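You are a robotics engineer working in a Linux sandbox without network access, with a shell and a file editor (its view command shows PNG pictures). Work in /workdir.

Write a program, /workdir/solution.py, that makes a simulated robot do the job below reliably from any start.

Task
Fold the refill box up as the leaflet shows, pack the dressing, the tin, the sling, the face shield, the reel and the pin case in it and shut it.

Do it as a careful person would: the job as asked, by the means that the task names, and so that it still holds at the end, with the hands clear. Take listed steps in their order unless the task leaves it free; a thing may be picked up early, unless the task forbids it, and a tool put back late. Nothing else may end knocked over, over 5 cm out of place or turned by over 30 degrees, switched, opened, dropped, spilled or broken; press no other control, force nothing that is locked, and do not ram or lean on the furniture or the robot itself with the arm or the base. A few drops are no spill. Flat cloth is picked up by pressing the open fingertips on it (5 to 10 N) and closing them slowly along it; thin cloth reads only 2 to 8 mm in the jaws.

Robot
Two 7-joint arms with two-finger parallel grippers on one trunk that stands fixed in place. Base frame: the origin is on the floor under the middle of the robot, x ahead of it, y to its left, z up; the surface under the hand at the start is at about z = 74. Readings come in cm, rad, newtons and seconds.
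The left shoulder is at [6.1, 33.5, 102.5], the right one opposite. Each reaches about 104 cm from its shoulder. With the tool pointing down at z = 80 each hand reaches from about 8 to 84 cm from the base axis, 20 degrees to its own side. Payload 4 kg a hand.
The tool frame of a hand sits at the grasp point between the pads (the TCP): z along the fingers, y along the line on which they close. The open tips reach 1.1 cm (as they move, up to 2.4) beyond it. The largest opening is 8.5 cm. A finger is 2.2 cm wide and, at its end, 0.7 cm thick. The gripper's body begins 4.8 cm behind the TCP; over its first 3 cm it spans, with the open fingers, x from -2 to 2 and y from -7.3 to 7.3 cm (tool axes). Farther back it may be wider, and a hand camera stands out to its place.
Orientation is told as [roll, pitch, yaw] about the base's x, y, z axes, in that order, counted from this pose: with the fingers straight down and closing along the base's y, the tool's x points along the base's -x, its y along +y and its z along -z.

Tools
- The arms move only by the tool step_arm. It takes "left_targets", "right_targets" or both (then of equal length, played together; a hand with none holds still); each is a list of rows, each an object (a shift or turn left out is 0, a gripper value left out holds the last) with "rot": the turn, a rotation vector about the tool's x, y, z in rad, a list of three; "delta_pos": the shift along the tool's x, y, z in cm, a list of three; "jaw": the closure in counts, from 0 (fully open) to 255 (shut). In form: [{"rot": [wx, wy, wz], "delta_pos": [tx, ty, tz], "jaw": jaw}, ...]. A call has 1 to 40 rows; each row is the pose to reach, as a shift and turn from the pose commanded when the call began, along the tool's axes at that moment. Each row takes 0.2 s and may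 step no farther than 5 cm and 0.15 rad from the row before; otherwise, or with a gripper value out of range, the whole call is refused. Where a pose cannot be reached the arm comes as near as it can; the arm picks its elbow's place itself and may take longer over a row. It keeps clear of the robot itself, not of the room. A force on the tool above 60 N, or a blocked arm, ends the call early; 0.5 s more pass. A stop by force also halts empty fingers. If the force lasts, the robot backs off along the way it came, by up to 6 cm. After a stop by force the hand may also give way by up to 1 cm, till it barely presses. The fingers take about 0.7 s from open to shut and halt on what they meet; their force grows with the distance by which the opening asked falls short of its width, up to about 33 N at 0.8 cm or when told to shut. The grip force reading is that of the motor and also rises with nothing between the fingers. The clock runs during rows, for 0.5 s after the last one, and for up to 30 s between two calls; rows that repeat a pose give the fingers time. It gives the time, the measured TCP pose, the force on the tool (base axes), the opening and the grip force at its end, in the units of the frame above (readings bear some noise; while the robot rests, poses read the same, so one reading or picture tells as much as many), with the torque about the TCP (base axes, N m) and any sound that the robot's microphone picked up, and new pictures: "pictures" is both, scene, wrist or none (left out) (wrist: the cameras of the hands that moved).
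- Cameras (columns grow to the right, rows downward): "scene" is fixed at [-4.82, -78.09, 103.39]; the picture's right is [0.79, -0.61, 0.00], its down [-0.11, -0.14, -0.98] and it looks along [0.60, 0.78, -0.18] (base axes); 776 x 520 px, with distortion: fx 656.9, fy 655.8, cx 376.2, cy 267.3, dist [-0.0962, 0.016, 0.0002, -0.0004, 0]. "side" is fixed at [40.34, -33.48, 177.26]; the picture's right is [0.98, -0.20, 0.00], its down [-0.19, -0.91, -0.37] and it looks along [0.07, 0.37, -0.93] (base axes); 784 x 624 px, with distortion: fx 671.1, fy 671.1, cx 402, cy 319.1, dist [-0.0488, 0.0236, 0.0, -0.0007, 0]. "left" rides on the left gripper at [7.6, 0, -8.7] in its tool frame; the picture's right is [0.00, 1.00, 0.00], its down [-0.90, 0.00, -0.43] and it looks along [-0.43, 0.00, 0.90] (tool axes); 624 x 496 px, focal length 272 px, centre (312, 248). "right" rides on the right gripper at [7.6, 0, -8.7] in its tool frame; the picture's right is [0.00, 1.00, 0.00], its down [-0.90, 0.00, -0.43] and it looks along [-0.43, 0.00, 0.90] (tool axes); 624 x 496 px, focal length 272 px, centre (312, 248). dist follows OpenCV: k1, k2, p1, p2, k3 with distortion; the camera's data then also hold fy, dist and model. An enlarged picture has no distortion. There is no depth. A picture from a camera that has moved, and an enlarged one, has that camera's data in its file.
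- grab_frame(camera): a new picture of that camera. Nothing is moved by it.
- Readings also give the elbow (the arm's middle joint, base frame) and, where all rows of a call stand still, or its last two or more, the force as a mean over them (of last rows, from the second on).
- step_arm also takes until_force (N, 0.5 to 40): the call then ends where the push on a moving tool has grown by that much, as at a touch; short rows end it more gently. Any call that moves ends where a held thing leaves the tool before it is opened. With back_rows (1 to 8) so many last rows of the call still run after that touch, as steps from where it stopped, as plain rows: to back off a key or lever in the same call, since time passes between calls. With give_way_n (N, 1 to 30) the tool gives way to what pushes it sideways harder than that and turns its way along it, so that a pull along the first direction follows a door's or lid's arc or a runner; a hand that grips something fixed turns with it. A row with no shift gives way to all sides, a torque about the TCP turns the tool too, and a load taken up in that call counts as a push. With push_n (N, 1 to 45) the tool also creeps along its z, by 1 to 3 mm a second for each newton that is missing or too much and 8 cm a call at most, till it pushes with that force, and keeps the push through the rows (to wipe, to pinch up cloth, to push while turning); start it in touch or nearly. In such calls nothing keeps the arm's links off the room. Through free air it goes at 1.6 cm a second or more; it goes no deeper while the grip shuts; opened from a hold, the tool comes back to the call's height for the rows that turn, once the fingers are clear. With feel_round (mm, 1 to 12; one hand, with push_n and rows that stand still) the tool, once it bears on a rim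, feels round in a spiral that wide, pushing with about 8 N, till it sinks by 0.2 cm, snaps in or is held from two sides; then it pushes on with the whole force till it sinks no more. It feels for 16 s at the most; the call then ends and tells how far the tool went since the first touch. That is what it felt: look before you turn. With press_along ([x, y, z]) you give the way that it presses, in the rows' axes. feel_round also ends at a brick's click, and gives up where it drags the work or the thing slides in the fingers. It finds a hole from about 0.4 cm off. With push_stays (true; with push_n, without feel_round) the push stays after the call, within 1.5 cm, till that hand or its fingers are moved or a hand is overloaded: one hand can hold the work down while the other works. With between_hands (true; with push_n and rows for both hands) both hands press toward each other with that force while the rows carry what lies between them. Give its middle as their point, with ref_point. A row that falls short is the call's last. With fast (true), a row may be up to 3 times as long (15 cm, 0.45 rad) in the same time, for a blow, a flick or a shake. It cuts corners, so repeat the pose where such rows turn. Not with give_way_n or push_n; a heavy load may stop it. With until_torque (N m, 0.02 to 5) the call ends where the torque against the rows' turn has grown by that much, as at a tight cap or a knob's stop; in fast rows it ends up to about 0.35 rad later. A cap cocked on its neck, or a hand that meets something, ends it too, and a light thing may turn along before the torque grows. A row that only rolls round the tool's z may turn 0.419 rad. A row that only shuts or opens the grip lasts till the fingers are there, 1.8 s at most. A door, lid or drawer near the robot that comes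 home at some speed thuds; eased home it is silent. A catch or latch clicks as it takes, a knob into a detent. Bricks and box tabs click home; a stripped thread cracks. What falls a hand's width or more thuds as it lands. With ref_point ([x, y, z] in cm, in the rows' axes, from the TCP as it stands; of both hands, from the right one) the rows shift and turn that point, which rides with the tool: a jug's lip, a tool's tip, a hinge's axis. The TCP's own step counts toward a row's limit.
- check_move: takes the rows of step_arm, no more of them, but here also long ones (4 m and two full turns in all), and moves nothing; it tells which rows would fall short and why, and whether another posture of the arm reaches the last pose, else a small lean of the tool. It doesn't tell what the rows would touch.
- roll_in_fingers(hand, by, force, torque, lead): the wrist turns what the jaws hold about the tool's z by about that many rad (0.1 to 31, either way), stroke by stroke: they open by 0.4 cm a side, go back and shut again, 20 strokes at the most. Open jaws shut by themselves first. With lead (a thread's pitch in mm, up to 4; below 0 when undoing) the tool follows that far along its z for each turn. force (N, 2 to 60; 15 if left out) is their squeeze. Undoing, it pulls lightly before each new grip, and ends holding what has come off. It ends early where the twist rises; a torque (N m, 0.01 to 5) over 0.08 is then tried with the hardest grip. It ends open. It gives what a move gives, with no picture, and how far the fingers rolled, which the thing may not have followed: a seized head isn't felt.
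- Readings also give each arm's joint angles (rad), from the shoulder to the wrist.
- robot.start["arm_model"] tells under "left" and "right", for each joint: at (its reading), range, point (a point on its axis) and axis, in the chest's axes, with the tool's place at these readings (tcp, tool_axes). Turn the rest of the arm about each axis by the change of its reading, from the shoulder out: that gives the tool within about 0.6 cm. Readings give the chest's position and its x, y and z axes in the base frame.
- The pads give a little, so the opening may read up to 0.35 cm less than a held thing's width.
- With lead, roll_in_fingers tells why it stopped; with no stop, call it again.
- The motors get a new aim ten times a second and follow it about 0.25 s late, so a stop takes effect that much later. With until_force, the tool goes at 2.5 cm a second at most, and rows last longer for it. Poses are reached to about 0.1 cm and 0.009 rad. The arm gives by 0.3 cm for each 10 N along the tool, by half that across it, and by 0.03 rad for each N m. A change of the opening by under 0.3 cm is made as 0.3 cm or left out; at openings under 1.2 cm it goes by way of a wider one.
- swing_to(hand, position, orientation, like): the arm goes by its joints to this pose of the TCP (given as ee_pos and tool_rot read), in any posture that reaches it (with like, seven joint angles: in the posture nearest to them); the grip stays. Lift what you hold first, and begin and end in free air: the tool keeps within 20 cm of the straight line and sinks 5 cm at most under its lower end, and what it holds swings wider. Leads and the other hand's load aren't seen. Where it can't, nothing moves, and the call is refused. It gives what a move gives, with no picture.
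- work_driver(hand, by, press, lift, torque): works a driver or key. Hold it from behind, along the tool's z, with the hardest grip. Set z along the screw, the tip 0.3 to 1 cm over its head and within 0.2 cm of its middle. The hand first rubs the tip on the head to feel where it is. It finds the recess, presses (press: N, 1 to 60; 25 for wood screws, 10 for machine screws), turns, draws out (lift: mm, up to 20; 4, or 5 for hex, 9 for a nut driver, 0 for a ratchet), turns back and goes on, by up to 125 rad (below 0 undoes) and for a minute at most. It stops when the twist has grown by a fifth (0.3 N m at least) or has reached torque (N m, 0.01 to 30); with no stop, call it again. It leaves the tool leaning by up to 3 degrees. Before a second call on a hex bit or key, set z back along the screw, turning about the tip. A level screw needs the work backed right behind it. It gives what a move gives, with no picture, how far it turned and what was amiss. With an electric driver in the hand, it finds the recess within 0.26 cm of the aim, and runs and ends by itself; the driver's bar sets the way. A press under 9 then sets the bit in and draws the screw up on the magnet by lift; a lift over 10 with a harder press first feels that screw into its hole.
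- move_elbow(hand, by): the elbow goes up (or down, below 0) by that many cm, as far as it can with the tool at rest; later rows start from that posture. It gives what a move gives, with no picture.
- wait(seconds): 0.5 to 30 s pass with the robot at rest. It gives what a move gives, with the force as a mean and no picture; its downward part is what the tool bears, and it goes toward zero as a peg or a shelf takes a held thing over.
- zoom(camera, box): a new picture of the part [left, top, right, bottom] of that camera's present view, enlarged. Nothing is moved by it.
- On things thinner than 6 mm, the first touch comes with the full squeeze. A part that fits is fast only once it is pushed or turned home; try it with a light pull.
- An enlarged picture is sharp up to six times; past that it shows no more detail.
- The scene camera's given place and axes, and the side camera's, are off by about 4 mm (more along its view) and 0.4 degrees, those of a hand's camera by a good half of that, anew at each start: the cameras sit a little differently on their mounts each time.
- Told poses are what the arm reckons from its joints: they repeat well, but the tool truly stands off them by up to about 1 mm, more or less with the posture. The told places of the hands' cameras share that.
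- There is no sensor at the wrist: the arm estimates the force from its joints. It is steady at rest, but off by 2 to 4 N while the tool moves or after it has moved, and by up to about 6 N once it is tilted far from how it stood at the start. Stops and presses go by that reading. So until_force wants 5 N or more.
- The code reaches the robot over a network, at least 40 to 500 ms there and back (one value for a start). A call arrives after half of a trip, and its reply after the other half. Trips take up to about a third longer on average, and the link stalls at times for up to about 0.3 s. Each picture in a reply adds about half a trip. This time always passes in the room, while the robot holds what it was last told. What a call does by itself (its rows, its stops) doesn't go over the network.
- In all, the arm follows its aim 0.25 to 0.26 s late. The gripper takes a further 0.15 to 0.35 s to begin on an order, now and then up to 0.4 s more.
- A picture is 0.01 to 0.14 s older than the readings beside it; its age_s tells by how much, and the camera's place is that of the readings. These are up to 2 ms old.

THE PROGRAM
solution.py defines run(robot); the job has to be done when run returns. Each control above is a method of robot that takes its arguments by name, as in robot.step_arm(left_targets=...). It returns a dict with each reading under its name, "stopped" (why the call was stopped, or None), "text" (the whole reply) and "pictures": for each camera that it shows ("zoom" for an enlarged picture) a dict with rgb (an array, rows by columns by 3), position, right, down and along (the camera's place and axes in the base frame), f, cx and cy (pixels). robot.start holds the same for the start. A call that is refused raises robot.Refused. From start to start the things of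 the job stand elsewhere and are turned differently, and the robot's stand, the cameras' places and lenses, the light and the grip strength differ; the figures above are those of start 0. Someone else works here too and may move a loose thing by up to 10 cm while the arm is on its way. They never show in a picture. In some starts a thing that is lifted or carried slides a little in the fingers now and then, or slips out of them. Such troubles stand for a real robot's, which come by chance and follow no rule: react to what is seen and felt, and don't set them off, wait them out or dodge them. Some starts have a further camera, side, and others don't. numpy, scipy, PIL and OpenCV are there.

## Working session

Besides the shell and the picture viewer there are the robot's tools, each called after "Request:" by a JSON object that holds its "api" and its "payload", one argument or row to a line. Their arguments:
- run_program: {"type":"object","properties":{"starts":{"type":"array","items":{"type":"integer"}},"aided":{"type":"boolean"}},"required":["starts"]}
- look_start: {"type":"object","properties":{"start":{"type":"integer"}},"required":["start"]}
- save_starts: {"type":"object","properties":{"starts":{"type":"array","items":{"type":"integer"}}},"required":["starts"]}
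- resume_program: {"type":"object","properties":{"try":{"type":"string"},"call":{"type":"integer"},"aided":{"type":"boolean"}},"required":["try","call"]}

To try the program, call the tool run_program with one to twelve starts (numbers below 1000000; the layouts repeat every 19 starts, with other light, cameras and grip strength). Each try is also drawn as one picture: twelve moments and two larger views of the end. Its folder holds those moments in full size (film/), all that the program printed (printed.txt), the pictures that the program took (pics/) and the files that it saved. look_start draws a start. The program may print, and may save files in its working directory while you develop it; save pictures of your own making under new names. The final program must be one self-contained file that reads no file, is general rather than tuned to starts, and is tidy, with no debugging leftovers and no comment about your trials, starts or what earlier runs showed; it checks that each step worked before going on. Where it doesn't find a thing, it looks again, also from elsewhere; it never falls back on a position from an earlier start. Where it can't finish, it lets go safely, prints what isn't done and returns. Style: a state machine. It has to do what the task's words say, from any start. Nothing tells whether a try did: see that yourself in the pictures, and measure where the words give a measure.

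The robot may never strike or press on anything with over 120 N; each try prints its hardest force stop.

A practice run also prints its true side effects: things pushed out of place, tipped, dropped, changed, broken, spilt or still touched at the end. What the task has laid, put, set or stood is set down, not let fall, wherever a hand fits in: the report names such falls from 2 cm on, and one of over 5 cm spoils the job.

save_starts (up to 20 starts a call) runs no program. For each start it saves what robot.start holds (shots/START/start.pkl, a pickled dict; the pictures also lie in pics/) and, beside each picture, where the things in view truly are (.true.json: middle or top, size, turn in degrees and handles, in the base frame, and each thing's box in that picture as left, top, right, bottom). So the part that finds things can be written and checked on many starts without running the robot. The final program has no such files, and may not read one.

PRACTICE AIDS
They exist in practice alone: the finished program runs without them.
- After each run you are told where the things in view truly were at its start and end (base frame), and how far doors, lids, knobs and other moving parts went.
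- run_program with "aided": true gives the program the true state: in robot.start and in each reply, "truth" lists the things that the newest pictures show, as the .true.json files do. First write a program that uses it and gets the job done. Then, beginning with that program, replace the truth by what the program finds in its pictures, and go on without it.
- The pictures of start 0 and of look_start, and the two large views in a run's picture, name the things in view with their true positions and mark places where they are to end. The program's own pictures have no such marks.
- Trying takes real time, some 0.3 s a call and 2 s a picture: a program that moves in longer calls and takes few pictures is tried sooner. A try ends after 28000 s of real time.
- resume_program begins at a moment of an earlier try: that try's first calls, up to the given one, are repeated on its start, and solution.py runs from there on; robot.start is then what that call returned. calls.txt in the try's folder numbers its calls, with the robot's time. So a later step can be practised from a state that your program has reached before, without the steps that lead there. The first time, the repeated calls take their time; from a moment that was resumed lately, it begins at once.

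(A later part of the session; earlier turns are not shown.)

Request:
{"api": "run_program", "payload": {
  "starts": [191,195,197,198,199,200,201,202,203,204,205,206]
}}

```text
start 191: the program ran to its end; ended at 717 s after 391 calls; force stops 0; side effects: none; picture: runs/081_start191/film.png
truly, at the start (base frame, cm): refill box middle [38.1, 17.8, 74.1], turned -86.0 degrees; dressing middle [53.8, -25.0, 75.3], turned -60.0 degrees; refill box inside top [38.3, 17.8, 74.3], turned -86.0 degrees; tin middle [49.4, -16.8, 75.3], turned -67.0 degrees; sling middle [46.2, -29.1, 75.4], turned -57.0 degrees; face shield middle [38.7, -33.2, 75.3], turned -65.0 degrees; reel middle [41.8, -20.8, 75.2], turned -64.0 degrees; pin case middle [34.2, -24.9, 75.2], turned -61.0 degrees; refill box right lid wing middle [58.9, 7.0, 74.1], turned to 0.0 degrees (shut 90.0, open 0.0); refill box right back ear middle [49.0, 5.4, 74.1], turned to 0.0 degrees (shut 90.0, open 0.0); refill box back wall middle [48.2, 18.5, 74.1], turned to -0.0 degrees (shut 90.0, open 0.0); refill box lid middle [57.8, 19.1, 74.1], turned to 0.0 degrees (shut 90.0, open 0.0); refill box right side middle [38.9, 4.7, 74.1], turned to 0.0 degrees (shut 90.0, open 0.0); refill box lid flap middle [67.0, 19.6, 74.1], turned to 0.0 degrees (shut 90.0, open 0.0); refill tray middle [44.0, -25.0, 74.6], turned -62.0 degrees; refill box left lid wing middle [57.4, 31.1, 74.1], turned to 0.0 degrees (shut 90.0, open 0.0)
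truly, at the end (base frame, cm): refill box middle [47.7, 11.9, 74.1], turned 0.0 degrees; dressing middle [41.6, 9.6, 75.2], turned 0.0 degrees; refill box inside top [47.7, 12.1, 74.3], turned 0.0 degrees; tin middle [48.9, 9.3, 75.2], turned 0.0 degrees; sling middle [53.7, 15.4, 75.3], turned 0.0 degrees; face shield middle [47.4, 15.3, 75.2], turned 0.0 degrees; reel middle [54.7, 9.4, 75.1], turned -65.0 degrees; pin case middle [41.4, 15.7, 75.1], turned 0.0 degrees; refill tray middle [44.0, -25.0, 74.6], turned -62.0 degrees; refill box wall top middle [47.7, 4.6, 79.1], turned to 87.7 degrees (shut 90.0, open 0.0); refill box back wall middle [47.6, 19.7, 76.6], turned to 87.5 degrees (shut 90.0, open 0.0); refill box front wall middle [47.7, 4.3, 76.6], turned to 89.4 degrees (shut 90.0, open 0.0); refill box left front ear middle [39.9, 4.6, 76.6], turned to 89.6 degrees (shut 90.0, open 0.0); refill box left back ear middle [39.7, 19.3, 76.6], turned to 89.5 degrees (shut 90.0, open 0.0); refill box inner wall middle [47.7, 5.0, 76.7], turned to 91.4 degrees (shut 90.0, open 0.0); refill box lid flap middle [47.7, 5.4, 76.8], turned to 86.2 degrees (shut 90.0, open 0.0)
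truly, parts that move: refill box right lid wing turns from 90 (shut) to 0 (open) degrees: 0 at the start, 0 to 172 on the way, 93.8 at the end; refill box right back ear turns from 90 (shut) to 0 (open) degrees: 0 at the start, 0 to 172 on the way, 89.5 at the end; refill box back wall turns from 90 (shut) to 0 (open) degrees: -0 at the start, -0.1 to 90.5 on the way, 87.5 at the end; refill box lid turns from 90 (shut) to 0 (open) degrees: 0 at the start, -0.1 to 93.5 on the way, 93.5 at the end; refill box right side turns from 90 (shut) to 0 (open) degrees: 0 at the start, 0 to 92 on the way, 89.4 at the end; refill box lid flap turns from 90 (shut) to 0 (open) degrees: 0 at the start, 0 to 101.5 on the way, 86.2 at the end; refill box left lid wing turns from 90 (shut) to 0 (open) degrees: 0 at the start, -0.2 to 171.5 on the way, 93.2 at the end; refill box left back ear turns from 90 (shut) to 0 (open) degrees: 0 at the start, 0 to 172 on the way, 89.5 at the end
put: the right hand was stopped: stopped in row 3 (right hand): the held thing left the tool; the commanded pose is now the measured one

start 195: the program ran to its end; ended at 665 s after 362 calls; force stops 0; side effects: none; picture: runs/081_start195/film.png
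truly, at the start (base frame, cm): refill box middle [46.8, 22.5, 74.1], turned -16.0 degrees; dressing middle [50.6, -3.7, 75.3], turned -14.0 degrees; refill box inside top [46.8, 22.7, 74.3], turned -16.0 degrees; tin middle [41.5, -1.1, 75.3], turned -21.0 degrees; sling middle [48.3, -12.0, 75.4], turned -11.0 degrees; face shield middle [45.9, -20.2, 75.3], turned -19.0 degrees; reel middle [39.2, -9.4, 75.2], turned -18.0 degrees; pin case middle [36.9, -17.7, 75.2], turned -15.0 degrees; refill box right side middle [59.4, 19.0, 74.1], turned to 0.0 degrees (shut 90.0, open 0.0); refill box front wall middle [44.0, 12.8, 74.1], turned to -0.0 degrees (shut 90.0, open 0.0); refill box right front ear middle [56.6, 9.1, 74.1], turned to -0.0 degrees (shut 90.0, open 0.0); refill box wall top middle [43.3, 10.1, 74.1], turned to -0.0 degrees (shut 90.0, open 0.0); refill box inner wall middle [42.5, 7.4, 74.1], turned to -0.0 degrees (shut 90.0, open 0.0); refill box back wall middle [49.5, 32.3, 74.1], turned to -0.0 degrees (shut 90.0, open 0.0); refill box right back ear middle [62.1, 28.7, 74.1], turned to 0.0 degrees (shut 90.0, open 0.0); refill tray middle [43.7, -10.7, 74.6], turned -16.0 degrees
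truly, at the end (base frame, cm): refill box middle [48.3, 17.4, 74.1], turned 1.0 degrees; dressing middle [42.3, 15.0, 75.2], turned 1.0 degrees; refill box inside top [48.3, 17.6, 74.3], turned 1.0 degrees; tin middle [49.6, 14.7, 75.2], turned 1.0 degrees; sling middle [54.2, 21.0, 75.3], turned 1.0 degrees; face shield middle [47.8, 20.6, 75.2], turned 1.0 degrees; reel middle [55.5, 15.1, 75.1], turned -18.0 degrees; pin case middle [41.8, 21.0, 75.1], turned 1.0 degrees; refill tray middle [43.7, -10.7, 74.6], turned -16.0 degrees; refill box wall top middle [48.4, 10.1, 79.1], turned to 86.8 degrees (shut 90.0, open 0.0); refill box front wall middle [48.4, 9.8, 76.6], turned to 89.4 degrees (shut 90.0, open 0.0); refill box left front ear middle [40.6, 10.0, 76.6], turned to 89.6 degrees (shut 90.0, open 0.0); refill box back wall middle [48.2, 25.2, 76.6], turned to 87.5 degrees (shut 90.0, open 0.0); refill box left back ear middle [40.3, 24.7, 76.6], turned to 89.5 degrees (shut 90.0, open 0.0); refill box inner wall middle [48.4, 10.5, 76.7], turned to 92.4 degrees (shut 90.0, open 0.0); refill box lid flap middle [48.4, 10.9, 76.8], turned to 86.4 degrees (shut 90.0, open 0.0)
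truly, parts that move: refill box right side turns from 90 (shut) to 0 (open) degrees: 0 at the start, 0 to 92 on the way, 89.3 at the end; refill box front wall turns from 90 (shut) to 0 (open) degrees: -0 at the start, -0 to 90.6 on the way, 89.4 at the end; refill box right front ear turns from 90 (shut) to 0 (open) degrees: -0 at the start, -0 to 172 on the way, 89.6 at the end; refill box wall top turns from 90 (shut) to 0 (open) degrees: -0 at the start, -0 to 89.5 on the way, 86.8 at the end; refill box inner wall turns from 90 (shut) to 0 (open) degrees: -0 at the start, -0 to 154.6 on the way, 92.4 at the end; refill box back wall turns from 90 (shut) to 0 (open) degrees: -0 at the start, -0.1 to 90.5 on the way, 87.5 at the end; refill box right back ear turns from 90 (shut) to 0 (open) degrees: 0 at the start, 0 to 172 on the way, 89.5 at the end; refill box left front ear turns from 90 (shut) to 0 (open) degrees: -0 at the start, -0 to 172 on the way, 89.6 at the end

start 197: the program ran to its end; ended at 1091 s after 493 calls; force stops 0; side effects: none; picture: runs/081_start197/film.png
truly, at the start (base frame, cm): refill box middle [49.8, 19.3, 74.1], turned -73.0 degrees; dressing middle [40.7, -9.7, 75.3], turned 88.0 degrees; refill box inside top [49.9, 19.4, 74.3], turned -73.0 degrees; tin middle [40.1, -19.1, 75.3], turned 81.0 degrees; sling middle [49.3, -10.3, 75.4], turned 91.0 degrees; face shield middle [57.9, -10.9, 75.3], turned 83.0 degrees; reel middle [48.7, -19.7, 75.2], turned 84.0 degrees; pin case middle [57.2, -20.3, 75.2], turned 87.0 degrees; refill box back wall middle [59.4, 22.3, 74.1], turned to -0.0 degrees (shut 90.0, open 0.0); refill box right side middle [53.6, 6.8, 74.1], turned to 0.0 degrees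 (shut 90.0, open 0.0); refill box front wall middle [40.1, 16.4, 74.1], turned to -0.0 degrees (shut 90.0, open 0.0); refill tray middle [49.0, -15.0, 74.6], turned 86.0 degrees; refill box right back ear middle [63.2, 9.8, 74.1], turned to 0.0 degrees (shut 90.0, open 0.0); refill box wall top middle [37.4, 15.5, 74.1], turned to -0.0 degrees (shut 90.0, open 0.0); refill box right front ear middle [43.8, 3.8, 74.1], turned to -0.0 degrees (shut 90.0, open 0.0); refill box left side middle [45.9, 31.9, 74.1], turned to 0.0 degrees (shut 90.0, open 0.0)
truly, at the end (base frame, cm): refill box middle [49.2, 12.4, 74.1], turned 0.0 degrees; dressing middle [43.2, 9.9, 75.2], turned 179.0 degrees; refill box inside top [49.2, 12.5, 74.3], turned 0.0 degrees; tin middle [50.6, 9.6, 75.2], turned 1.0 degrees; sling middle [54.6, 15.8, 75.3], turned 180.0 degrees; face shield middle [48.5, 15.5, 75.2], turned 1.0 degrees; reel middle [49.0, -20.6, 75.2], turned 82.0 degrees; pin case middle [42.6, 15.9, 75.1], turned 1.0 degrees; refill box left lid wing middle [39.1, 29.4, 82.4], turned to 94.3 degrees (shut 90.0, open 0.0); refill box lid flap middle [49.2, 36.4, 86.6], turned to 50.8 degrees (shut 90.0, open 0.0); refill box wall top middle [49.2, 5.0, 79.1], turned to 86.7 degrees (shut 90.0, open 0.0); refill box left front ear middle [41.4, 5.0, 76.7], turned to 89.6 degrees (shut 90.0, open 0.0); refill box front wall middle [49.2, 4.7, 76.6], turned to 89.4 degrees (shut 90.0, open 0.0); refill box inner wall middle [49.2, 5.4, 76.7], turned to 92.4 degrees (shut 90.0, open 0.0); refill box lid middle [49.2, 30.2, 80.7], turned to -0.4 degrees (shut 90.0, open 0.0); refill box right front ear middle [57.0, 5.0, 76.7], turned to 89.6 degrees (shut 90.0, open 0.0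)
truly, parts that move: refill box back wall turns from 90 (shut) to 0 (open) degrees: -0 at the start, -0.1 to 37.1 on the way, 33.1 at the end; refill box right side turns from 90 (shut) to 0 (open) degrees: 0 at the start, 0 to 92 on the way, 89 at the end; refill box front wall turns from 90 (shut) to 0 (open) degrees: -0 at the start, -0 to 90.7 on the way, 89.4 at the end; refill box right back ear turns from 90 (shut) to 0 (open) degrees: 0 at the start, 0 to 172 on the way, 89 at the end; refill box wall top turns from 90 (shut) to 0 (open) degrees: -0 at the start, -0 to 89.5 on the way, 86.7 at the end; refill box right front ear turns from 90 (shut) to 0 (open) degrees: -0 at the start, -0 to 172 on the way, 89.6 at the end; refill box left side turns from 90 (shut) to 0 (open) degrees: 0 at the start, 0 to 92 on the way, 89 at the end; refill box lid turns from 90 (shut) to 0 (open) degrees: 0 at the start, -0.4 to 10 on the way, -0.4 at the end
put: the box is not to be seen as it should be
put: the box is not to be seen as it should be
put: the box is not to be seen as it should be
put: the box is not to be seen as it should be
put: the box is not to be seen as it should be
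put: the right hand fell short
recover: the box is not to be seen as it should be
recover: the box is not to be seen as it should be
recover: the box is not to be seen as it should be
recover: the box is not to be seen as it should be
recover: the box is not to be seen as it should be
recover: the box is not to be seen as it should be
recover: the box is not to be seen as it should be
recover: the box is not to be seen as it should be
Not done: packing the reel, shutting the box

start 198: the program ran to its end; ended at 737 s after 373 calls; force stops 0; side effects: none; picture: runs/081_start198/film.png
truly, at the start (base frame, cm): refill box middle [65.3, 18.0, 74.1], turned -20.0 degrees; dressing middle [74.8, -18.3, 75.3], turned -61.0 degrees; refill box inside top [65.3, 18.2, 74.3], turned -20.0 degrees; tin middle [70.5, -9.9, 75.3], turned -68.0 degrees; sling middle [67.1, -22.2, 75.4], turned -58.0 degrees; face shield middle [59.5, -26.1, 75.3], turned -66.0 degrees; reel middle [62.9, -13.8, 75.2], turned -65.0 degrees; pin case middle [55.2, -17.7, 75.2], turned -62.0 degrees; refill box left side middle [53.0, 22.5, 74.1], turned to 0.0 degrees (shut 90.0, open 0.0); refill box left front ear middle [49.4, 12.9, 74.1], turned to -0.0 degrees (shut 90.0, open 0.0); refill box left back ear middle [56.5, 32.0, 74.1], turned to 0.0 degrees (shut 90.0, open 0.0); refill box front wall middle [61.8, 8.5, 74.1], turned to -0.0 degrees (shut 90.0, open 0.0); refill box wall top middle [60.8, 5.9, 74.1], turned to -0.0 degrees (shut 90.0, open 0.0); refill box inner wall middle [59.9, 3.3, 74.1], turned to -0.0 degrees (shut 90.0, open 0.0); refill box back wall middle [68.8, 27.5, 74.1], turned to -0.0 degrees (shut 90.0, open 0.0); refill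 box left lid wing middle [60.9, 41.0, 74.1], turned to 0.0 degrees (shut 90.0, open 0.0)
truly, at the end (base frame, cm): refill box middle [55.6, 12.5, 74.1], turned 0.0 degrees; dressing middle [49.6, 10.2, 75.2], turned 0.0 degrees; refill box inside top [55.6, 12.7, 74.3], turned 0.0 degrees; tin middle [56.9, 9.8, 75.2], turned 0.0 degrees; sling middle [61.5, 16.0, 75.3], turned 0.0 degrees; face shield middle [54.9, 15.8, 75.2], turned 0.0 degrees; reel middle [63.0, 10.0, 75.1], turned -65.0 degrees; pin case middle [48.9, 16.2, 75.1], turned 0.0 degrees; refill box left front ear middle [47.8, 5.2, 76.6], turned to 89.6 degrees (shut 90.0, open 0.0); refill box left back ear middle [47.7, 19.9, 76.6], turned to 89.5 degrees (shut 90.0, open 0.0); refill box wall top middle [55.6, 5.1, 79.1], turned to 86.8 degrees (shut 90.0, open 0.0); refill box front wall middle [55.6, 4.8, 76.6], turned to 89.4 degrees (shut 90.0, open 0.0); refill box back wall middle [55.6, 20.3, 76.6], turned to 87.5 degrees (shut 90.0, open 0.0); refill box inner wall middle [55.6, 5.5, 76.7], turned to 92.6 degrees (shut 90.0, open 0.0); refill box lid flap middle [55.6, 6.0, 76.9], turned to 86.3 degrees (shut 90.0, open 0.0); refill tray middle [65.0, -18.0, 74.6], turned -63.0 degrees
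truly, parts that move: refill box left side turns from 90 (shut) to 0 (open) degrees: 0 at the start, 0 to 92 on the way, 89 at the end; refill box left front ear turns from 90 (shut) to 0 (open) degrees: -0 at the start, -0 to 172 on the way, 89.6 at the end; refill box left back ear turns from 90 (shut) to 0 (open) degrees: 0 at the start, 0 to 172 on the way, 89.5 at the end; refill box front wall turns from 90 (shut) to 0 (open) degrees: -0 at the start, -0 to 90.7 on the way, 89.4 at the end; refill box wall top turns from 90 (shut) to 0 (open) degrees: -0 at the start, -0 to 89.9 on the way, 86.8 at the end; refill box inner wall turns from 90 (shut) to 0 (open) degrees: -0 at the start, -0 to 154.6 on the way, 92.6 at the end; refill box back wall turns from 90 (shut) to 0 (open) degrees: -0 at the start, -0.1 to 90.5 on the way, 87.5 at the end; refill box left lid wing turns from 90 (shut) to 0 (open) degrees: 0 at the start, 0 to 170.5 on the way, 93 at the end

start 199: the program ran to its end; ended at 733 s after 371 calls; force stops 0; side effects: none; picture: runs/081_start199/film.png
truly, at the start (base frame, cm): refill box middle [38.7, 14.6, 74.1], turned -48.0 degrees; dressing middle [52.9, -14.2, 75.3], turned -6.0 degrees; refill box inside top [38.9, 14.7, 74.3], turned -48.0 degrees; tin middle [43.6, -12.8, 75.3], turned -13.0 degrees; sling middle [51.7, -22.7, 75.4], turned -3.0 degrees; face shield middle [50.4, -31.2, 75.3], turned -11.0 degrees; reel middle [42.4, -21.3, 75.2], turned -10.0 degrees; pin case middle [41.1, -29.8, 75.2], turned -7.0 degrees; refill tray middle [47.0, -22.0, 74.6], turned -8.0 degrees; refill box front wall middle [31.2, 7.8, 74.1], turned to -0.0 degrees (shut 90.0, open 0.0); refill box right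 front ear middle [39.8, -2.0, 74.1], turned to -0.0 degrees (shut 90.0, open 0.0); refill box wall top middle [29.1, 6.0, 74.1], turned to -0.0 degrees (shut 90.0, open 0.0); refill box right side middle [47.5, 4.8, 74.1], turned to 0.0 degrees (shut 90.0, open 0.0); refill box inner wall middle [27.1, 4.1, 74.1], turned to -0.0 degrees (shut 90.0, open 0.0); refill box back wall middle [46.3, 21.3, 74.1], turned to -0.0 degrees (shut 90.0, open 0.0); refill box right back ear middle [55.0, 11.5, 74.1], turned to 0.0 degrees (shut 90.0, open 0.0)
truly, at the end (base frame, cm): refill box middle [47.8, 12.0, 74.1], turned 0.0 degrees; dressing middle [41.8, 9.8, 75.2], turned 0.0 degrees; refill box inside top [47.8, 12.1, 74.3], turned 0.0 degrees; tin middle [49.0, 9.2, 75.2], turned -1.0 degrees; sling middle [54.0, 15.4, 75.3], turned -1.0 degrees; face shield middle [47.6, 15.1, 75.2], turned -1.0 degrees; reel middle [55.0, 9.3, 75.1], turned -12.0 degrees; pin case middle [41.5, 15.7, 75.1], turned -1.0 degrees; refill tray middle [47.0, -22.0, 74.6], turned -8.0 degrees; refill box wall top middle [47.8, 4.6, 79.1], turned to 86.7 degrees (shut 90.0, open 0.0); refill box front wall middle [47.8, 4.3, 76.6], turned to 89.4 degrees (shut 90.0, open 0.0); refill box back wall middle [47.9, 19.7, 76.6], turned to 87.5 degrees (shut 90.0, open 0.0); refill box left front ear middle [40.0, 4.7, 76.6], turned to 89.6 degrees (shut 90.0, open 0.0); refill box left back ear middle [40.0, 19.4, 76.6], turned to 89.6 degrees (shut 90.0, open 0.0); refill box inner wall middle [47.8, 5.0, 76.7], turned to 92.4 degrees (shut 90.0, open 0.0); refill box lid flap middle [47.8, 5.5, 76.7], turned to 86.0 degrees (shut 90.0, open 0.0)
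truly, parts that move: refill box front wall turns from 90 (shut) to 0 (open) degrees: -0 at the start, -0 to 90.6 on the way, 89.4 at the end; refill box right front ear turns from 90 (shut) to 0 (open) degrees: -0 at the start, -0 to 172 on the way, 89.6 at the end; refill box wall top turns from 90 (shut) to 0 (open) degrees: -0 at the start, -0 to 89.7 on the way, 86.7 at the end; refill box right side turns from 90 (shut) to 0 (open) degrees: 0 at the start, 0 to 92 on the way, 89.4 at the end; refill box inner wall turns from 90 (shut) to 0 (open) degrees: -0 at the start, -0 to 154.7 on the way, 92.4 at the end; refill box back wall turns from 90 (shut) to 0 (open) degrees: -0 at the start, -0.1 to 90.5 on the way, 87.5 at the end; refill box right back ear turns from 90 (shut) to 0 (open) degrees: 0 at the start, 0 to 172 on the way, 89.6 at the end; refill box right lid wing turns from 90 (shut) to 0 (open) degrees: 0 at the start, 0 to 171.3 on the way, 93.3 at the end

start 200: the program ran to its end; ended at 972 s after 398 calls; force stops 0; side effects: none; picture: runs/081_start200/film.png
truly, at the start (base frame, cm): refill box middle [51.7, 18.5, 74.1], turned -1.0 degrees; dressing middle [55.0, -10.2, 75.3], turned 68.0 degrees; refill box inside top [51.7, 18.7, 74.3], turned -1.0 degrees; tin middle [51.2, -18.8, 75.3], turned 61.0 degrees; sling middle [62.9, -13.7, 75.4], turned 71.0 degrees; face shield middle [70.8, -17.2, 75.3], turned 63.0 degrees; reel middle [59.1, -22.3, 75.2], turned 64.0 degrees; pin case middle [66.9, -25.8, 75.2], turned 67.0 degrees; refill box front wall middle [51.6, 8.4, 74.1], turned to -0.0 degrees (shut 90.0, open 0.0); refill box back wall middle [51.8, 28.6, 74.1], turned to -0.0 degrees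 (shut 90.0, open 0.0); refill box wall top middle [51.5, 5.6, 74.1], turned to -0.0 degrees (shut 90.0, open 0.0); refill tray middle [61.0, -18.0, 74.6], turned 66.0 degrees; refill box left side middle [38.6, 18.7, 74.1], turned to 0.0 degrees (shut 90.0, open 0.0); refill box right side middle [64.8, 18.4, 74.1], turned to 0.0 degrees (shut 90.0, open 0.0); refill box inner wall middle [51.5, 2.9, 74.1], turned to -0.0 degrees (shut 90.0, open 0.0); refill box left front ear middle [38.5, 8.4, 74.1], turned to -0.0 degrees (shut 90.0, open 0.0)
truly, at the end (base frame, cm): refill box middle [49.2, 13.1, 74.1], turned 0.0 degrees; dressing middle [43.1, 10.6, 75.2], turned -180.0 degrees; refill box inside top [49.2, 13.3, 74.3], turned 0.0 degrees; tin middle [50.6, 10.2, 75.2], turned 1.0 degrees; sling middle [54.9, 16.4, 75.3], turned 0.0 degrees; face shield middle [49.1, 16.1, 75.2], turned 0.0 degrees; reel middle [59.4, -22.2, 75.2], turned 60.0 degrees; pin case middle [66.9, -25.8, 75.2], turned 67.0 degrees; refill box lid flap middle [49.1, 35.8, 88.1], turned to 52.4 degrees (shut 90.0, open 0.0); refill box left lid wing middle [39.1, 29.3, 83.2], turned to 94.7 degrees (shut 90.0, open 0.0); refill box lid middle [49.1, 30.3, 81.6], turned to 2.0 degrees (shut 90.0, open 0.0); refill box right lid wing middle [59.2, 29.4, 83.2], turned to 94.9 degrees (shut 90.0, open 0.0); refill box left back ear middle [41.2, 20.4, 76.6], turned to 89.3 degrees (shut 90.0, open 0.0); refill box back wall middle [49.2, 22.7, 75.6], turned to 36.9 degrees (shut 90.0, open 0.0); refill box wall top middle [49.3, 5.7, 79.1], turned to 86.4 degrees (shut 90.0, open 0.0); refill box right back ear middle [57.1, 20.5, 76.6], turned to 89.3 degrees (shut 90.0, open 0.0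)
truly, parts that move: refill box front wall turns from 90 (shut) to 0 (open) degrees: -0 at the start, -0 to 90.6 on the way, 89.4 at the end; refill box back wall turns from 90 (shut) to 0 (open) degrees: -0 at the start, -0.1 to 37.2 on the way, 36.9 at the end; refill box wall top turns from 90 (shut) to 0 (open) degrees: -0 at the start, -0 to 89.8 on the way, 86.4 at the end; refill box left side turns from 90 (shut) to 0 (open) degrees: 0 at the start, 0 to 92 on the way, 89 at the end; refill box right side turns from 90 (shut) to 0 (open) degrees: 0 at the start, 0 to 92 on the way, 89 at the end; refill box inner wall turns from 90 (shut) to 0 (open) degrees: -0 at the start, -0 to 154.7 on the way, 92.7 at the end; refill box left front ear turns from 90 (shut) to 0 (open) degrees: -0 at the start, -0 to 172 on the way, 89.6 at the end; refill box right back ear turns from 90 (shut) to 0 (open) degrees: 0 at the start, 0 to 172 on the way, 89.3 at the end
pick: the dressing is not between the fingers
put: the box is not to be seen as it should be
put: the right hand fell short
recover: the box is not to be seen as it should be
recover: the box is not to be seen as it should be
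recover: the box is not to be seen as it should be
recover: the box is not to be seen as it should be
recover: the box is not to be seen as it should be
recover: the box is not to be seen as it should be
recover: the box is not to be seen as it should be
recover: the box is not to be seen as it should be
Not done: packing the reel, packing the pin case, shutting the box

start 201: the program ran to its end; ended at 668 s after 373 calls; force stops 0; side effects: none; picture: runs/081_start201/film.png
truly, at the start (base frame, cm): refill box middle [40.1, 17.2, 74.1], turned -86.0 degrees; dressing middle [48.3, -28.6, 75.3], turned -168.0 degrees; refill box inside top [40.2, 17.2, 74.3], turned -86.0 degrees; tin middle [57.5, -27.0, 75.3], turned -175.0 degrees; sling middle [46.8, -20.1, 75.4], turned -165.0 degrees; face shield middle [45.3, -11.7, 75.3], turned -173.0 degrees; reel middle [56.0, -18.5, 75.2], turned -172.0 degrees; pin case middle [54.5, -10.0, 75.2], turned -169.0 degrees; refill box back wall middle [50.1, 18.0, 74.1], turned to -0.0 degrees (shut 90.0, open 0.0); refill box lid middle [59.7, 18.7, 74.1], turned to 0.0 degrees (shut 90.0, open 0.0); refill box right back ear middle [51.1, 4.9, 74.1], turned to 0.0 degrees (shut 90.0, open 0.0); refill box right lid wing middle [61.0, 6.7, 74.1], turned to 0.0 degrees (shut 90.0, open 0.0); refill box left back ear middle [49.1, 31.1, 74.1], turned to 0.0 degrees (shut 90.0, open 0.0); refill box left lid wing middle [59.1, 30.8, 74.1], turned to 0.0 degrees (shut 90.0, open 0.0); refill box right side middle [41.1, 4.1, 74.1], turned to 0.0 degrees (shut 90.0, open 0.0); refill tray middle [51.4, -19.3, 74.6], turned -170.0 degrees
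truly, at the end (base frame, cm): refill box middle [47.9, 11.8, 74.1], turned -1.0 degrees; dressing middle [42.0, 9.5, 75.2], turned 179.0 degrees; refill box inside top [47.9, 12.0, 74.3], turned -1.0 degrees; tin middle [49.1, 9.1, 75.2], turned 178.0 degrees; sling middle [53.9, 15.1, 75.3], turned 179.0 degrees; face shield middle [47.6, 15.1, 75.2], turned 179.0 degrees; reel middle [54.8, 9.0, 75.1], turned -173.0 degrees; pin case middle [41.6, 15.5, 75.1], turned 179.0 degrees; refill tray middle [51.4, -19.3, 74.6], turned -170.0 degrees; refill box wall top middle [47.7, 4.4, 79.1], turned to 87.3 degrees (shut 90.0, open 0.0); refill box front wall middle [47.7, 4.1, 76.6], turned to 89.4 degrees (shut 90.0, open 0.0); refill box back wall middle [48.0, 19.5, 76.6], turned to 87.5 degrees (shut 90.0, open 0.0); refill box left back ear middle [40.1, 19.3, 76.6], turned to 89.6 degrees (shut 90.0, open 0.0); refill box left front ear middle [40.0, 4.6, 76.6], turned to 89.6 degrees (shut 90.0, open 0.0); refill box inner wall middle [47.7, 4.8, 76.7], turned to 91.9 degrees (shut 90.0, open 0.0); refill box lid flap middle [47.7, 5.3, 76.8], turned to 86.1 degrees (shut 90.0, open 0.0)
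truly, parts that move: refill box back wall turns from 90 (shut) to 0 (open) degrees: -0 at the start, -0.1 to 90.5 on the way, 87.5 at the end; refill box lid turns from 90 (shut) to 0 (open) degrees: 0 at the start, -0.1 to 93.6 on the way, 93.6 at the end; refill box right back ear turns from 90 (shut) to 0 (open) degrees: 0 at the start, 0 to 172 on the way, 89.6 at the end; refill box right lid wing turns from 90 (shut) to 0 (open) degrees: 0 at the start, 0 to 172 on the way, 93.3 at the end; refill box left back ear turns from 90 (shut) to 0 (open) degrees: 0 at the start, 0 to 172 on the way, 89.6 at the end; refill box left lid wing turns from 90 (shut) to 0 (open) degrees: 0 at the start, -0.3 to 172 on the way, 93.4 at the end; refill box right side turns from 90 (shut) to 0 (open) degrees: 0 at the start, 0 to 92 on the way, 89.4 at the end; refill box lid flap turns from 90 (shut) to 0 (open) degrees: 0 at the start, 0 to 103.1 on the way, 86.1 at the end

start 202: the program ran to its end; ended at 687 s after 371 calls; force stops 0; side effects: none; picture: runs/081_start202/film.png
truly, at the start (base frame, cm): refill box middle [55.8, 21.2, 74.1], turned 19.0 degrees; dressing middle [65.6, -25.7, 75.3], turned -107.0 degrees; refill box inside top [55.7, 21.4, 74.3], turned 19.0 degrees; tin middle [68.7, -16.8, 75.3], turned -114.0 degrees; sling middle [57.4, -22.9, 75.4], turned -104.0 degrees; face shield middle [49.3, -20.0, 75.3], turned -112.0 degrees; reel middle [60.5, -14.0, 75.2], turned -111.0 degrees; pin case middle [52.4, -11.1, 75.2], turned -108.0 degrees; refill tray middle [59.0, -18.4, 74.6], turned -109.0 degrees; refill box left front ear middle [46.7, 7.3, 74.1], turned to -0.0 degrees (shut 90.0, open 0.0); refill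 box left side middle [43.4, 17.0, 74.1], turned to 0.0 degrees (shut 90.0, open 0.0); refill box front wall middle [59.0, 11.6, 74.1], turned to -0.0 degrees (shut 90.0, open 0.0); refill box left back ear middle [40.1, 26.5, 74.1], turned to 0.0 degrees (shut 90.0, open 0.0); refill box wall top middle [59.9, 9.0, 74.1], turned to -0.0 degrees (shut 90.0, open 0.0); refill box inner wall middle [60.8, 6.4, 74.1], turned to -0.0 degrees (shut 90.0, open 0.0); refill box back wall middle [52.5, 30.8, 74.1], turned to -0.0 degrees (shut 90.0, open 0.0)
truly, at the end (base frame, cm): refill box middle [56.3, 12.3, 74.1], turned 0.0 degrees; dressing middle [50.2, 9.9, 75.2], turned -179.0 degrees; refill box inside top [56.3, 12.4, 74.3], turned 0.0 degrees; tin middle [57.4, 9.5, 75.2], turned -179.0 degrees; sling middle [62.5, 15.9, 75.3], turned 0.0 degrees; face shield middle [56.0, 15.4, 75.2], turned 180.0 degrees; reel middle [63.6, 9.8, 75.1], turned 68.0 degrees; pin case middle [49.7, 15.9, 75.1], turned -179.0 degrees; refill tray middle [59.0, -18.4, 74.6], turned -109.0 degrees; refill box left front ear middle [48.6, 4.9, 76.6], turned to 89.6 degrees (shut 90.0, open 0.0); refill box left back ear middle [48.3, 19.6, 76.6], turned to 89.5 degrees (shut 90.0, open 0.0); refill box wall top middle [56.3, 4.9, 79.1], turned to 86.4 degrees (shut 90.0, open 0.0); refill box front wall middle [56.3, 4.6, 76.6], turned to 89.4 degrees (shut 90.0, open 0.0); refill box back wall middle [56.3, 20.0, 76.6], turned to 87.5 degrees (shut 90.0, open 0.0); refill box inner wall middle [56.3, 5.3, 76.7], turned to 93.3 degrees (shut 90.0, open 0.0); refill box lid flap middle [56.3, 5.7, 76.9], turned to 86.0 degrees (shut 90.0, open 0.0)
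truly, parts that move: refill box left front ear turns from 90 (shut) to 0 (open) degrees: -0 at the start, -0 to 172 on the way, 89.6 at the end; refill box left side turns from 90 (shut) to 0 (open) degrees: 0 at the start, 0 to 92 on the way, 89 at the end; refill box front wall turns from 90 (shut) to 0 (open) degrees: -0 at the start, -0 to 90.6 on the way, 89.4 at the end; refill box left back ear turns from 90 (shut) to 0 (open) degrees: 0 at the start, 0 to 172 on the way, 89.5 at the end; refill box wall top turns from 90 (shut) to 0 (open) degrees: -0 at the start, -0 to 89.5 on the way, 86.4 at the end; refill box inner wall turns from 90 (shut) to 0 (open) degrees: -0 at the start, -0 to 154.5 on the way, 93.3 at the end; refill box back wall turns from 90 (shut) to 0 (open) degrees: -0 at the start, -0.1 to 90.5 on the way, 87.5 at the end; refill box right side turns from 90 (shut) to 0 (open) degrees: 0 at the start, 0 to 92 on the way, 89 at the end
pick: the pin case is not between the fingers

start 203: the program ran to its end; ended at 686 s after 376 calls; force stops 0; side effects: none; picture: runs/081_start203/film.png
truly, at the start (base frame, cm): refill box middle [48.2, 28.1, 74.1], turned -35.0 degrees; dressing middle [36.0, -19.4, 75.3], turned 128.0 degrees; refill box inside top [48.3, 28.2, 74.3], turned -35.0 degrees; tin middle [41.6, -27.0, 75.3], turned 121.0 degrees; sling middle [43.0, -14.3, 75.4], turned 131.0 degrees; face shield middle [49.9, -9.3, 75.3], turned 123.0 degrees; reel middle [48.5, -21.9, 75.2], turned 124.0 degrees; pin case middle [55.5, -16.8, 75.2], turned 127.0 degrees; refill tray middle [45.7, -18.1, 74.6], turned 126.0 degrees; refill box inner wall middle [39.3, 15.2, 74.1], turned to -0.0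 degrees (shut 90.0, open 0.0); refill box wall top middle [40.9, 17.5, 74.1], turned to -0.0 degrees (shut 90.0, open 0.0); refill box front wall middle [42.5, 19.8, 74.1], turned to -0.0 degrees (shut 90.0, open 0.0); refill box right front ear middle [53.2, 12.2, 74.1], turned to -0.0 degrees (shut 90.0, open 0.0); refill box right side middle [59.0, 20.6, 74.1], turned to 0.0 degrees (shut 90.0, open 0.0); refill box left front ear middle [31.6, 27.1, 74.1], turned to -0.0 degrees (shut 90.0, open 0.0); refill box left side middle [37.4, 35.5, 74.1], turned to 0.0 degrees (shut 90.0, open 0.0)
truly, at the end (base frame, cm): refill box middle [48.3, 12.6, 74.1], turned 0.0 degrees; dressing middle [42.5, 10.3, 75.2], turned 180.0 degrees; refill box inside top [48.3, 12.7, 74.3], turned 0.0 degrees; tin middle [49.7, 9.8, 75.2], turned 179.0 degrees; sling middle [54.6, 16.0, 75.3], turned 179.0 degrees; face shield middle [48.0, 15.7, 75.2], turned 179.0 degrees; reel middle [55.6, 10.0, 75.1], turned 123.0 degrees; pin case middle [41.9, 16.2, 75.1], turned 180.0 degrees; refill tray middle [45.7, -18.1, 74.6], turned 126.0 degrees; refill box wall top middle [48.2, 5.2, 79.1], turned to 86.6 degrees (shut 90.0, open 0.0); refill box front wall middle [48.2, 4.9, 76.6], turned to 89.4 degrees (shut 90.0, open 0.0); refill box left front ear middle [40.5, 5.3, 76.6], turned to 89.6 degrees (shut 90.0, open 0.0); refill box back wall middle [48.3, 20.3, 76.6], turned to 87.5 degrees (shut 90.0, open 0.0); refill box left back ear middle [40.4, 20.0, 76.6], turned to 89.5 degrees (shut 90.0, open 0.0); refill box inner wall middle [48.2, 5.6, 76.7], turned to 92.6 degrees (shut 90.0, open 0.0); refill box lid flap middle [48.2, 6.0, 76.8], turned to 86.2 degrees (shut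 90.0, open 0.0)
truly, parts that move: refill box inner wall turns from 90 (shut) to 0 (open) degrees: -0 at the start, -0 to 154.7 on the way, 92.6 at the end; refill box wall top turns from 90 (shut) to 0 (open) degrees: -0 at the start, -0.1 to 89.7 on the way, 86.6 at the end; refill box front wall turns from 90 (shut) to 0 (open) degrees: -0 at the start, -0 to 90.6 on the way, 89.4 at the end; refill box right front ear turns from 90 (shut) to 0 (open) degrees: -0 at the start, -0 to 172 on the way, 89.6 at the end; refill box right side turns from 90 (shut) to 0 (open) degrees: 0 at the start, 0 to 92 on the way, 89.4 at the end; refill box left front ear turns from 90 (shut) to 0 (open) degrees: -0 at the start, -0 to 172 on the way, 89.6 at the end; refill box left side turns from 90 (shut) to 0 (open) degrees: 0 at the start, 0 to 92 on the way, 89 at the end; refill box right back ear turns from 90 (shut) to 0 (open) degrees: 0 at the start, 0 to 172 on the way, 89.5 at the end

start 204: the program ran to its end; ended at 690 s after 366 calls; force stops 0; side effects: none; picture: runs/081_start204/film.png
truly, at the start (base frame, cm): refill box middle [38.9, 20.6, 74.1], turned -64.0 degrees; dressing middle [33.2, -24.5, 75.3], turned -173.0 degrees; refill box inside top [39.0, 20.6, 74.3], turned -64.0 degrees; tin middle [42.6, -23.7, 75.3], turned -180.0 degrees; sling middle [32.4, -15.9, 75.4], turned -170.0 degrees; face shield middle [31.7, -7.4, 75.3], turned -178.0 degrees; reel middle [41.8, -15.1, 75.2], turned -177.0 degrees; pin case middle [41.0, -6.5, 75.2], turned -174.0 degrees; refill box right side middle [44.7, 8.8, 74.1], turned to 0.0 degrees (shut 90.0, open 0.0); refill box right back ear middle [53.7, 13.3, 74.1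], turned to 0.0 degrees (shut 90.0, open 0.0); refill box right front ear middle [35.5, 4.3, 74.1], turned to -0.0 degrees (shut 90.0, open 0.0); refill tray middle [37.1, -15.5, 74.6], turned -175.0 degrees; refill box back wall middle [47.9, 25.0, 74.1], turned to -0.0 degrees (shut 90.0, open 0.0); refill box front wall middle [29.8, 16.1, 74.1], turned to -0.0 degrees (shut 90.0, open 0.0); refill box wall top middle [27.3, 14.8, 74.1], turned to -0.0 degrees (shut 90.0, open 0.0); refill box right lid wing middle [62.2, 18.6, 74.1], turned to 0.0 degrees (shut 90.0, open 0.0)
truly, at the end (base frame, cm): refill box middle [47.5, 12.4, 74.1], turned -1.0 degrees; dressing middle [41.7, 10.2, 75.2], turned 179.0 degrees; refill box inside top [47.5, 12.5, 74.3], turned -1.0 degrees; tin middle [48.8, 9.6, 75.2], turned 179.0 degrees; sling middle [53.7, 15.7, 75.3], turned 178.0 degrees; face shield middle [47.3, 15.6, 75.2], turned 179.0 degrees; reel middle [54.7, 9.8, 75.1], turned -178.0 degrees; pin case middle [41.2, 16.2, 75.1], turned 179.0 degrees; refill tray middle [37.1, -15.5, 74.6], turned -175.0 degrees; refill box wall top middle [47.3, 5.0, 79.1], turned to 87.3 degrees (shut 90.0, open 0.0); refill box front wall middle [47.3, 4.7, 76.6], turned to 89.4 degrees (shut 90.0, open 0.0); refill box back wall middle [47.6, 20.1, 76.6], turned to 87.5 degrees (shut 90.0, open 0.0); refill box left front ear middle [39.6, 5.2, 76.6], turned to 89.6 degrees (shut 90.0, open 0.0); refill box inner wall middle [47.3, 5.4, 76.7], turned to 91.9 degrees (shut 90.0, open 0.0); refill box left back ear middle [39.7, 19.9, 76.6], turned to 89.6 degrees (shut 90.0, open 0.0); refill box lid flap middle [47.3, 5.8, 76.8], turned to 86.2 degrees (shut 90.0, open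 0.0)
truly, parts that move: refill box right side turns from 90 (shut) to 0 (open) degrees: 0 at the start, 0 to 92 on the way, 89.4 at the end; refill box right back ear turns from 90 (shut) to 0 (open) degrees: 0 at the start, 0 to 172 on the way, 89.5 at the end; refill box right front ear turns from 90 (shut) to 0 (open) degrees: -0 at the start, -0 to 172 on the way, 89.6 at the end; refill box back wall turns from 90 (shut) to 0 (open) degrees: -0 at the start, -0.1 to 90.5 on the way, 87.5 at the end; refill box front wall turns from 90 (shut) to 0 (open) degrees: -0 at the start, -0 to 90.7 on the way, 89.4 at the end; refill box wall top turns from 90 (shut) to 0 (open) degrees: -0 at the start, -0 to 89.6 on the way, 87.3 at the end; refill box right lid wing turns from 90 (shut) to 0 (open) degrees: 0 at the start, 0 to 172 on the way, 94 at the end; refill box lid turns from 90 (shut) to 0 (open) degrees: 0 at the start, -0.1 to 93.5 on the way, 93.5 at the end

start 205: the program ran to its end; ended at 773 s after 384 calls; force stops 0; side effects: none; picture: runs/081_start205/film.png
truly, at the start (base frame, cm): refill box middle [41.7, 33.4, 74.1], turned -110.0 degrees; dressing middle [37.2, -8.3, 75.3], turned 115.0 degrees; refill box inside top [41.8, 33.4, 74.3], turned -110.0 degrees; tin middle [40.8, -16.9, 75.3], turned 108.0 degrees; sling middle [45.1, -5.0, 75.4], turned 118.0 degrees; face shield middle [53.0, -1.7, 75.3], turned 110.0 degrees; reel middle [48.7, -13.6, 75.2], turned 111.0 degrees; pin case middle [56.6, -10.3, 75.2], turned 114.0 degrees; refill box right back ear middle [46.6, 17.7, 74.1], turned to 0.0 degrees (shut 90.0, open 0.0); refill box back wall middle [51.2, 30.0, 74.1], turned to -0.0 degrees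 (shut 90.0, open 0.0); refill tray middle [46.9, -9.3, 74.6], turned 113.0 degrees; refill box right lid wing middle [56.3, 15.2, 74.1], turned to 0.0 degrees (shut 90.0, open 0.0); refill box lid middle [60.2, 26.6, 74.1], turned to 0.0 degrees (shut 90.0, open 0.0); refill box right side middle [37.2, 21.1, 74.1], turned to 0.0 degrees (shut 90.0, open 0.0); refill box lid flap middle [68.8, 23.5, 74.1], turned to 0.0 degrees (shut 90.0, open 0.0); refill box left back ear middle [55.7, 42.3, 74.1], turned to 0.0 degrees (shut 90.0, open 0.0)
truly, at the end (base frame, cm): refill box middle [50.2, 16.0, 74.1], turned -1.0 degrees; dressing middle [44.1, 13.8, 75.2], turned 179.0 degrees; refill box inside top [50.2, 16.2, 74.3], turned -1.0 degrees; tin middle [51.2, 13.3, 75.2], turned 179.0 degrees; sling middle [56.8, 19.5, 75.3], turned 179.0 degrees; face shield middle [49.8, 19.3, 75.2], turned 179.0 degrees; reel middle [57.5, 13.4, 75.1], turned 110.0 degrees; pin case middle [44.0, 19.9, 75.1], turned 179.0 degrees; refill tray middle [46.9, -9.3, 74.6], turned 113.0 degrees; refill box wall top middle [50.0, 8.7, 79.1], turned to 86.2 degrees (shut 90.0, open 0.0); refill box left front ear middle [42.3, 8.8, 76.6], turned to 89.6 degrees (shut 90.0, open 0.0); refill box left back ear middle [42.4, 23.5, 76.6], turned to 89.6 degrees (shut 90.0, open 0.0); refill box front wall middle [50.0, 8.3, 76.6], turned to 89.4 degrees (shut 90.0, open 0.0); refill box back wall middle [50.3, 23.8, 76.6], turned to 87.5 degrees (shut 90.0, open 0.0); refill box inner wall middle [50.0, 9.0, 76.7], turned to 93.1 degrees (shut 90.0, open 0.0); refill box lid flap middle [50.0, 9.5, 76.8], turned to 86.2 degrees (shut 90.0, open 0.0)
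truly, parts that move: refill box right back ear turns from 90 (shut) to 0 (open) degrees: 0 at the start, 0 to 172 on the way, 89.6 at the end; refill box back wall turns from 90 (shut) to 0 (open) degrees: -0 at the start, -0.1 to 90.5 on the way, 87.5 at the end; refill box right lid wing turns from 90 (shut) to 0 (open) degrees: 0 at the start, 0 to 172 on the way, 94.2 at the end; refill box lid turns from 90 (shut) to 0 (open) degrees: 0 at the start, -0.1 to 93.3 on the way, 93.3 at the end; refill box right side turns from 90 (shut) to 0 (open) degrees: 0 at the start, 0 to 92 on the way, 89.3 at the end; refill box lid flap turns from 90 (shut) to 0 (open) degrees: 0 at the start, 0 to 98.3 on the way, 86.2 at the end; refill box left back ear turns from 90 (shut) to 0 (open) degrees: 0 at the start, 0 to 172 on the way, 89.6 at the end; refill box left lid wing turns from 90 (shut) to 0 (open) degrees: 0 at the start, -0.2 to 167.8 on the way, 91.3 at the end
pick: the right hand does not get down

start 206: the program ran to its end; ended at 823 s after 405 calls; force stops 0; side effects: none; picture: runs/081_start206/film.png
truly, at the start (base frame, cm): refill box middle [38.5, 29.7, 74.1], turned -69.0 degrees; dressing middle [42.6, 0.5, 75.3], turned 97.0 degrees; refill box inside top [38.6, 29.7, 74.3], turned -69.0 degrees; tin middle [43.5, -8.9, 75.3], turned 90.0 degrees; sling middle [51.2, 1.3, 75.4], turned 100.0 degrees; face shield middle [59.7, 2.0, 75.3], turned 92.0 degrees; reel middle [52.0, -8.1, 75.2], turned 93.0 degrees; pin case middle [60.6, -7.3, 75.2], turned 96.0 degrees; refill box lid middle [56.9, 36.7, 74.1], turned to 0.0 degrees (shut 90.0, open 0.0); refill box back wall middle [47.9, 33.3, 74.1], turned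 to -0.0 degrees (shut 90.0, open 0.0); refill box right lid wing middle [61.5, 25.5, 74.1], turned to 0.0 degrees (shut 90.0, open 0.0); refill box right back ear middle [52.6, 21.0, 74.1], turned to 0.0 degrees (shut 90.0, open 0.0); refill box lid flap middle [65.5, 40.0, 74.1], turned to 0.0 degrees (shut 90.0, open 0.0); refill box left lid wing middle [52.9, 48.1, 74.1], turned to 0.0 degrees (shut 90.0, open 0.0); refill box left back ear middle [43.2, 45.5, 74.1], turned to 0.0 degrees (shut 90.0, open 0.0); refill box right side middle [43.2, 17.4, 74.1], turned to 0.0 degrees (shut 90.0, open 0.0)
truly, at the end (base frame, cm): refill box middle [48.3, 20.2, 74.1], turned 1.0 degrees; dressing middle [42.5, 17.6, 75.2], turned -179.0 degrees; refill box inside top [48.3, 20.4, 74.3], turned 1.0 degrees; tin middle [49.5, 17.2, 75.2], turned -178.0 degrees; sling middle [54.1, 23.5, 75.3], turned -179.0 degrees; face shield middle [47.8, 23.2, 75.2], turned -179.0 degrees; reel middle [55.6, 17.6, 75.1], turned 93.0 degrees; pin case middle [41.8, 23.8, 75.1], turned -179.0 degrees; refill tray middle [51.7, -3.6, 74.6], turned 95.0 degrees; refill box wall top middle [48.5, 12.8, 79.1], turned to 86.2 degrees (shut 90.0, open 0.0); refill box left front ear middle [40.7, 12.7, 76.6], turned to 89.6 degrees (shut 90.0, open 0.0); refill box back wall middle [48.2, 28.0, 76.6], turned to 87.5 degrees (shut 90.0, open 0.0); refill box front wall middle [48.5, 12.5, 76.6], turned to 89.4 degrees (shut 90.0, open 0.0); refill box left back ear middle [40.3, 27.4, 76.6], turned to 89.6 degrees (shut 90.0, open 0.0); refill box inner wall middle [48.5, 13.2, 76.7], turned to 93.0 degrees (shut 90.0, open 0.0); refill box lid flap middle [48.4, 13.7, 76.8], turned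 to 86.3 degrees (shut 90.0, open 0.0)
truly, parts that move: refill box lid turns from 90 (shut) to 0 (open) degrees: 0 at the start, 0 to 93.3 on the way, 93.3 at the end; refill box back wall turns from 90 (shut) to 0 (open) degrees: -0 at the start, -0.1 to 90.5 on the way, 87.5 at the end; refill box right lid wing turns from 90 (shut) to 0 (open) degrees: 0 at the start, 0 to 172 on the way, 94.1 at the end; refill box right back ear turns from 90 (shut) to 0 (open) degrees: 0 at the start, 0 to 172 on the way, 89.6 at the end; refill box lid flap turns from 90 (shut) to 0 (open) degrees: 0 at the start, 0 to 99.8 on the way, 86.3 at the end; refill box left lid wing turns from 90 (shut) to 0 (open) degrees: 0 at the start, -0.1 to 172 on the way, 94.3 at the end; refill box left back ear turns from 90 (shut) to 0 (open) degrees: 0 at the start, 0 to 172 on the way, 89.6 at the end; refill box right side turns from 90 (shut) to 0 (open) degrees: 0 at the start, 0 to 92 on the way, 89.3 at the end
```

```bash
cd /workdir; ls runs/081_start197 runs/081_start200; ls runs/081_start200/pics | tail -60 | tr '\n' ' '; echo; tail -n +300 runs/081_start200/calls.txt | head -80 | cut -c1-140
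```

```text
runs/081_start197:
calls.txt
film
film.png
pics
printed.txt
solution.py

runs/081_start200:
calls.txt
film
film.png
pics
printed.txt
solution.py
377_left.json 377_left.png 380_right.json 380_right.png 382_right.json 382_right.png 384_right.json 384_right.png 386_right.json 386_right.png 395_right.json 395_right.png 402_left.json 402_left.png 404_left.json 404_left.png 406_left.json 406_left.png 409_left.json 409_left.png 411_left.json 411_left.png 413_left.json 413_left.png 415_left.json 415_left.png 417_left.json 417_left.png 419_left.json 419_left.png 422_left.json 422_left.png 424_left.json 424_left.png 426_left.json 426_left.png 428_left.json 428_left.png 430_left.json 430_left.png 432_left.json 432_left.png 435_left.json 435_left.png 437_left.json 437_left.png 439_left.json 439_left.png 441_left.json 441_left.png 443_left.json 443_left.png 445_left.json 445_left.png 448_left.json 448_left.png 450_left.json 450_left.png 452_left.json 452_left.png 
300 634.5 s step_arm
301 637.7 s step_arm
302 638.3 s grab_frame
303 639.6 s step_arm
304 642.6 s step_arm
305 644.3 s step_arm
306 646.4 s step_arm
307 648.5 s step_arm
308 649.1 s grab_frame
309 652.8 s step_arm
310 653.3 s grab_frame
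311 655.4 s step_arm
312 658.3 s step_arm
313 659.3 s step_arm
314 661.4 s step_arm
315 663.7 s step_arm
316 665.1 s step_arm
317 668.0 s step_arm
318 668.5 s grab_frame
319 672.7 s step_arm
320 676.5 s step_arm
321 680.0 s step_arm
322 682.0 s step_arm
323 684.8 s step_arm
324 685.3 s grab_frame
325 687.5 s step_arm
326 688.1 s grab_frame
327 690.1 s step_arm
328 690.7 s grab_frame
329 705.9 s step_arm
330 708.7 s step_arm
331 709.3 s grab_frame
332 711.6 s step_arm
333 712.1 s grab_frame
334 715.0 s step_arm
335 715.5 s grab_frame
336 718.0 s step_arm
337 718.5 s grab_frame
338 720.6 s step_arm
339 723.5 s step_arm
340 724.5 s step_arm
341 726.6 s step_arm
342 728.9 s step_arm
343 730.3 s step_arm
344 733.8 s step_arm
345 734.4 s grab_frame
346 737.2 s step_arm
347 741.0 s step_arm
348 744.8 s step_arm
349 748.2 s step_arm
350 750.5 s step_arm
351 752.8 s step_arm
352 753.4 s grab_frame
353 755.4 s step_arm
354 756.0 s grab_frame
355 758.9 s step_arm
356 759.4 s grab_frame
357 785.0 s step_arm
358 785.6 s grab_frame
359 787.7 s step_arm
360 788.2 s grab_frame
361 790.3 s step_arm
362 790.9 s grab_frame
363 813.4 s step_arm
364 814.0 s grab_frame
365 816.1 s step_arm
366 816.6 s grab_frame
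367 818.9 s step_arm
368 819.4 s grab_frame
369 851.4 s step_arm
370 852.0 s grab_frame
371 854.9 s step_arm
372 855.5 s grab_frame
373 858.4 s step_arm
374 858.9 s grab_frame
375 883.5 s step_arm
376 884.1 s grab_frame
377 886.3 s step_arm
378 886.9 s grab_frame
379 889.0 s step_arm
```

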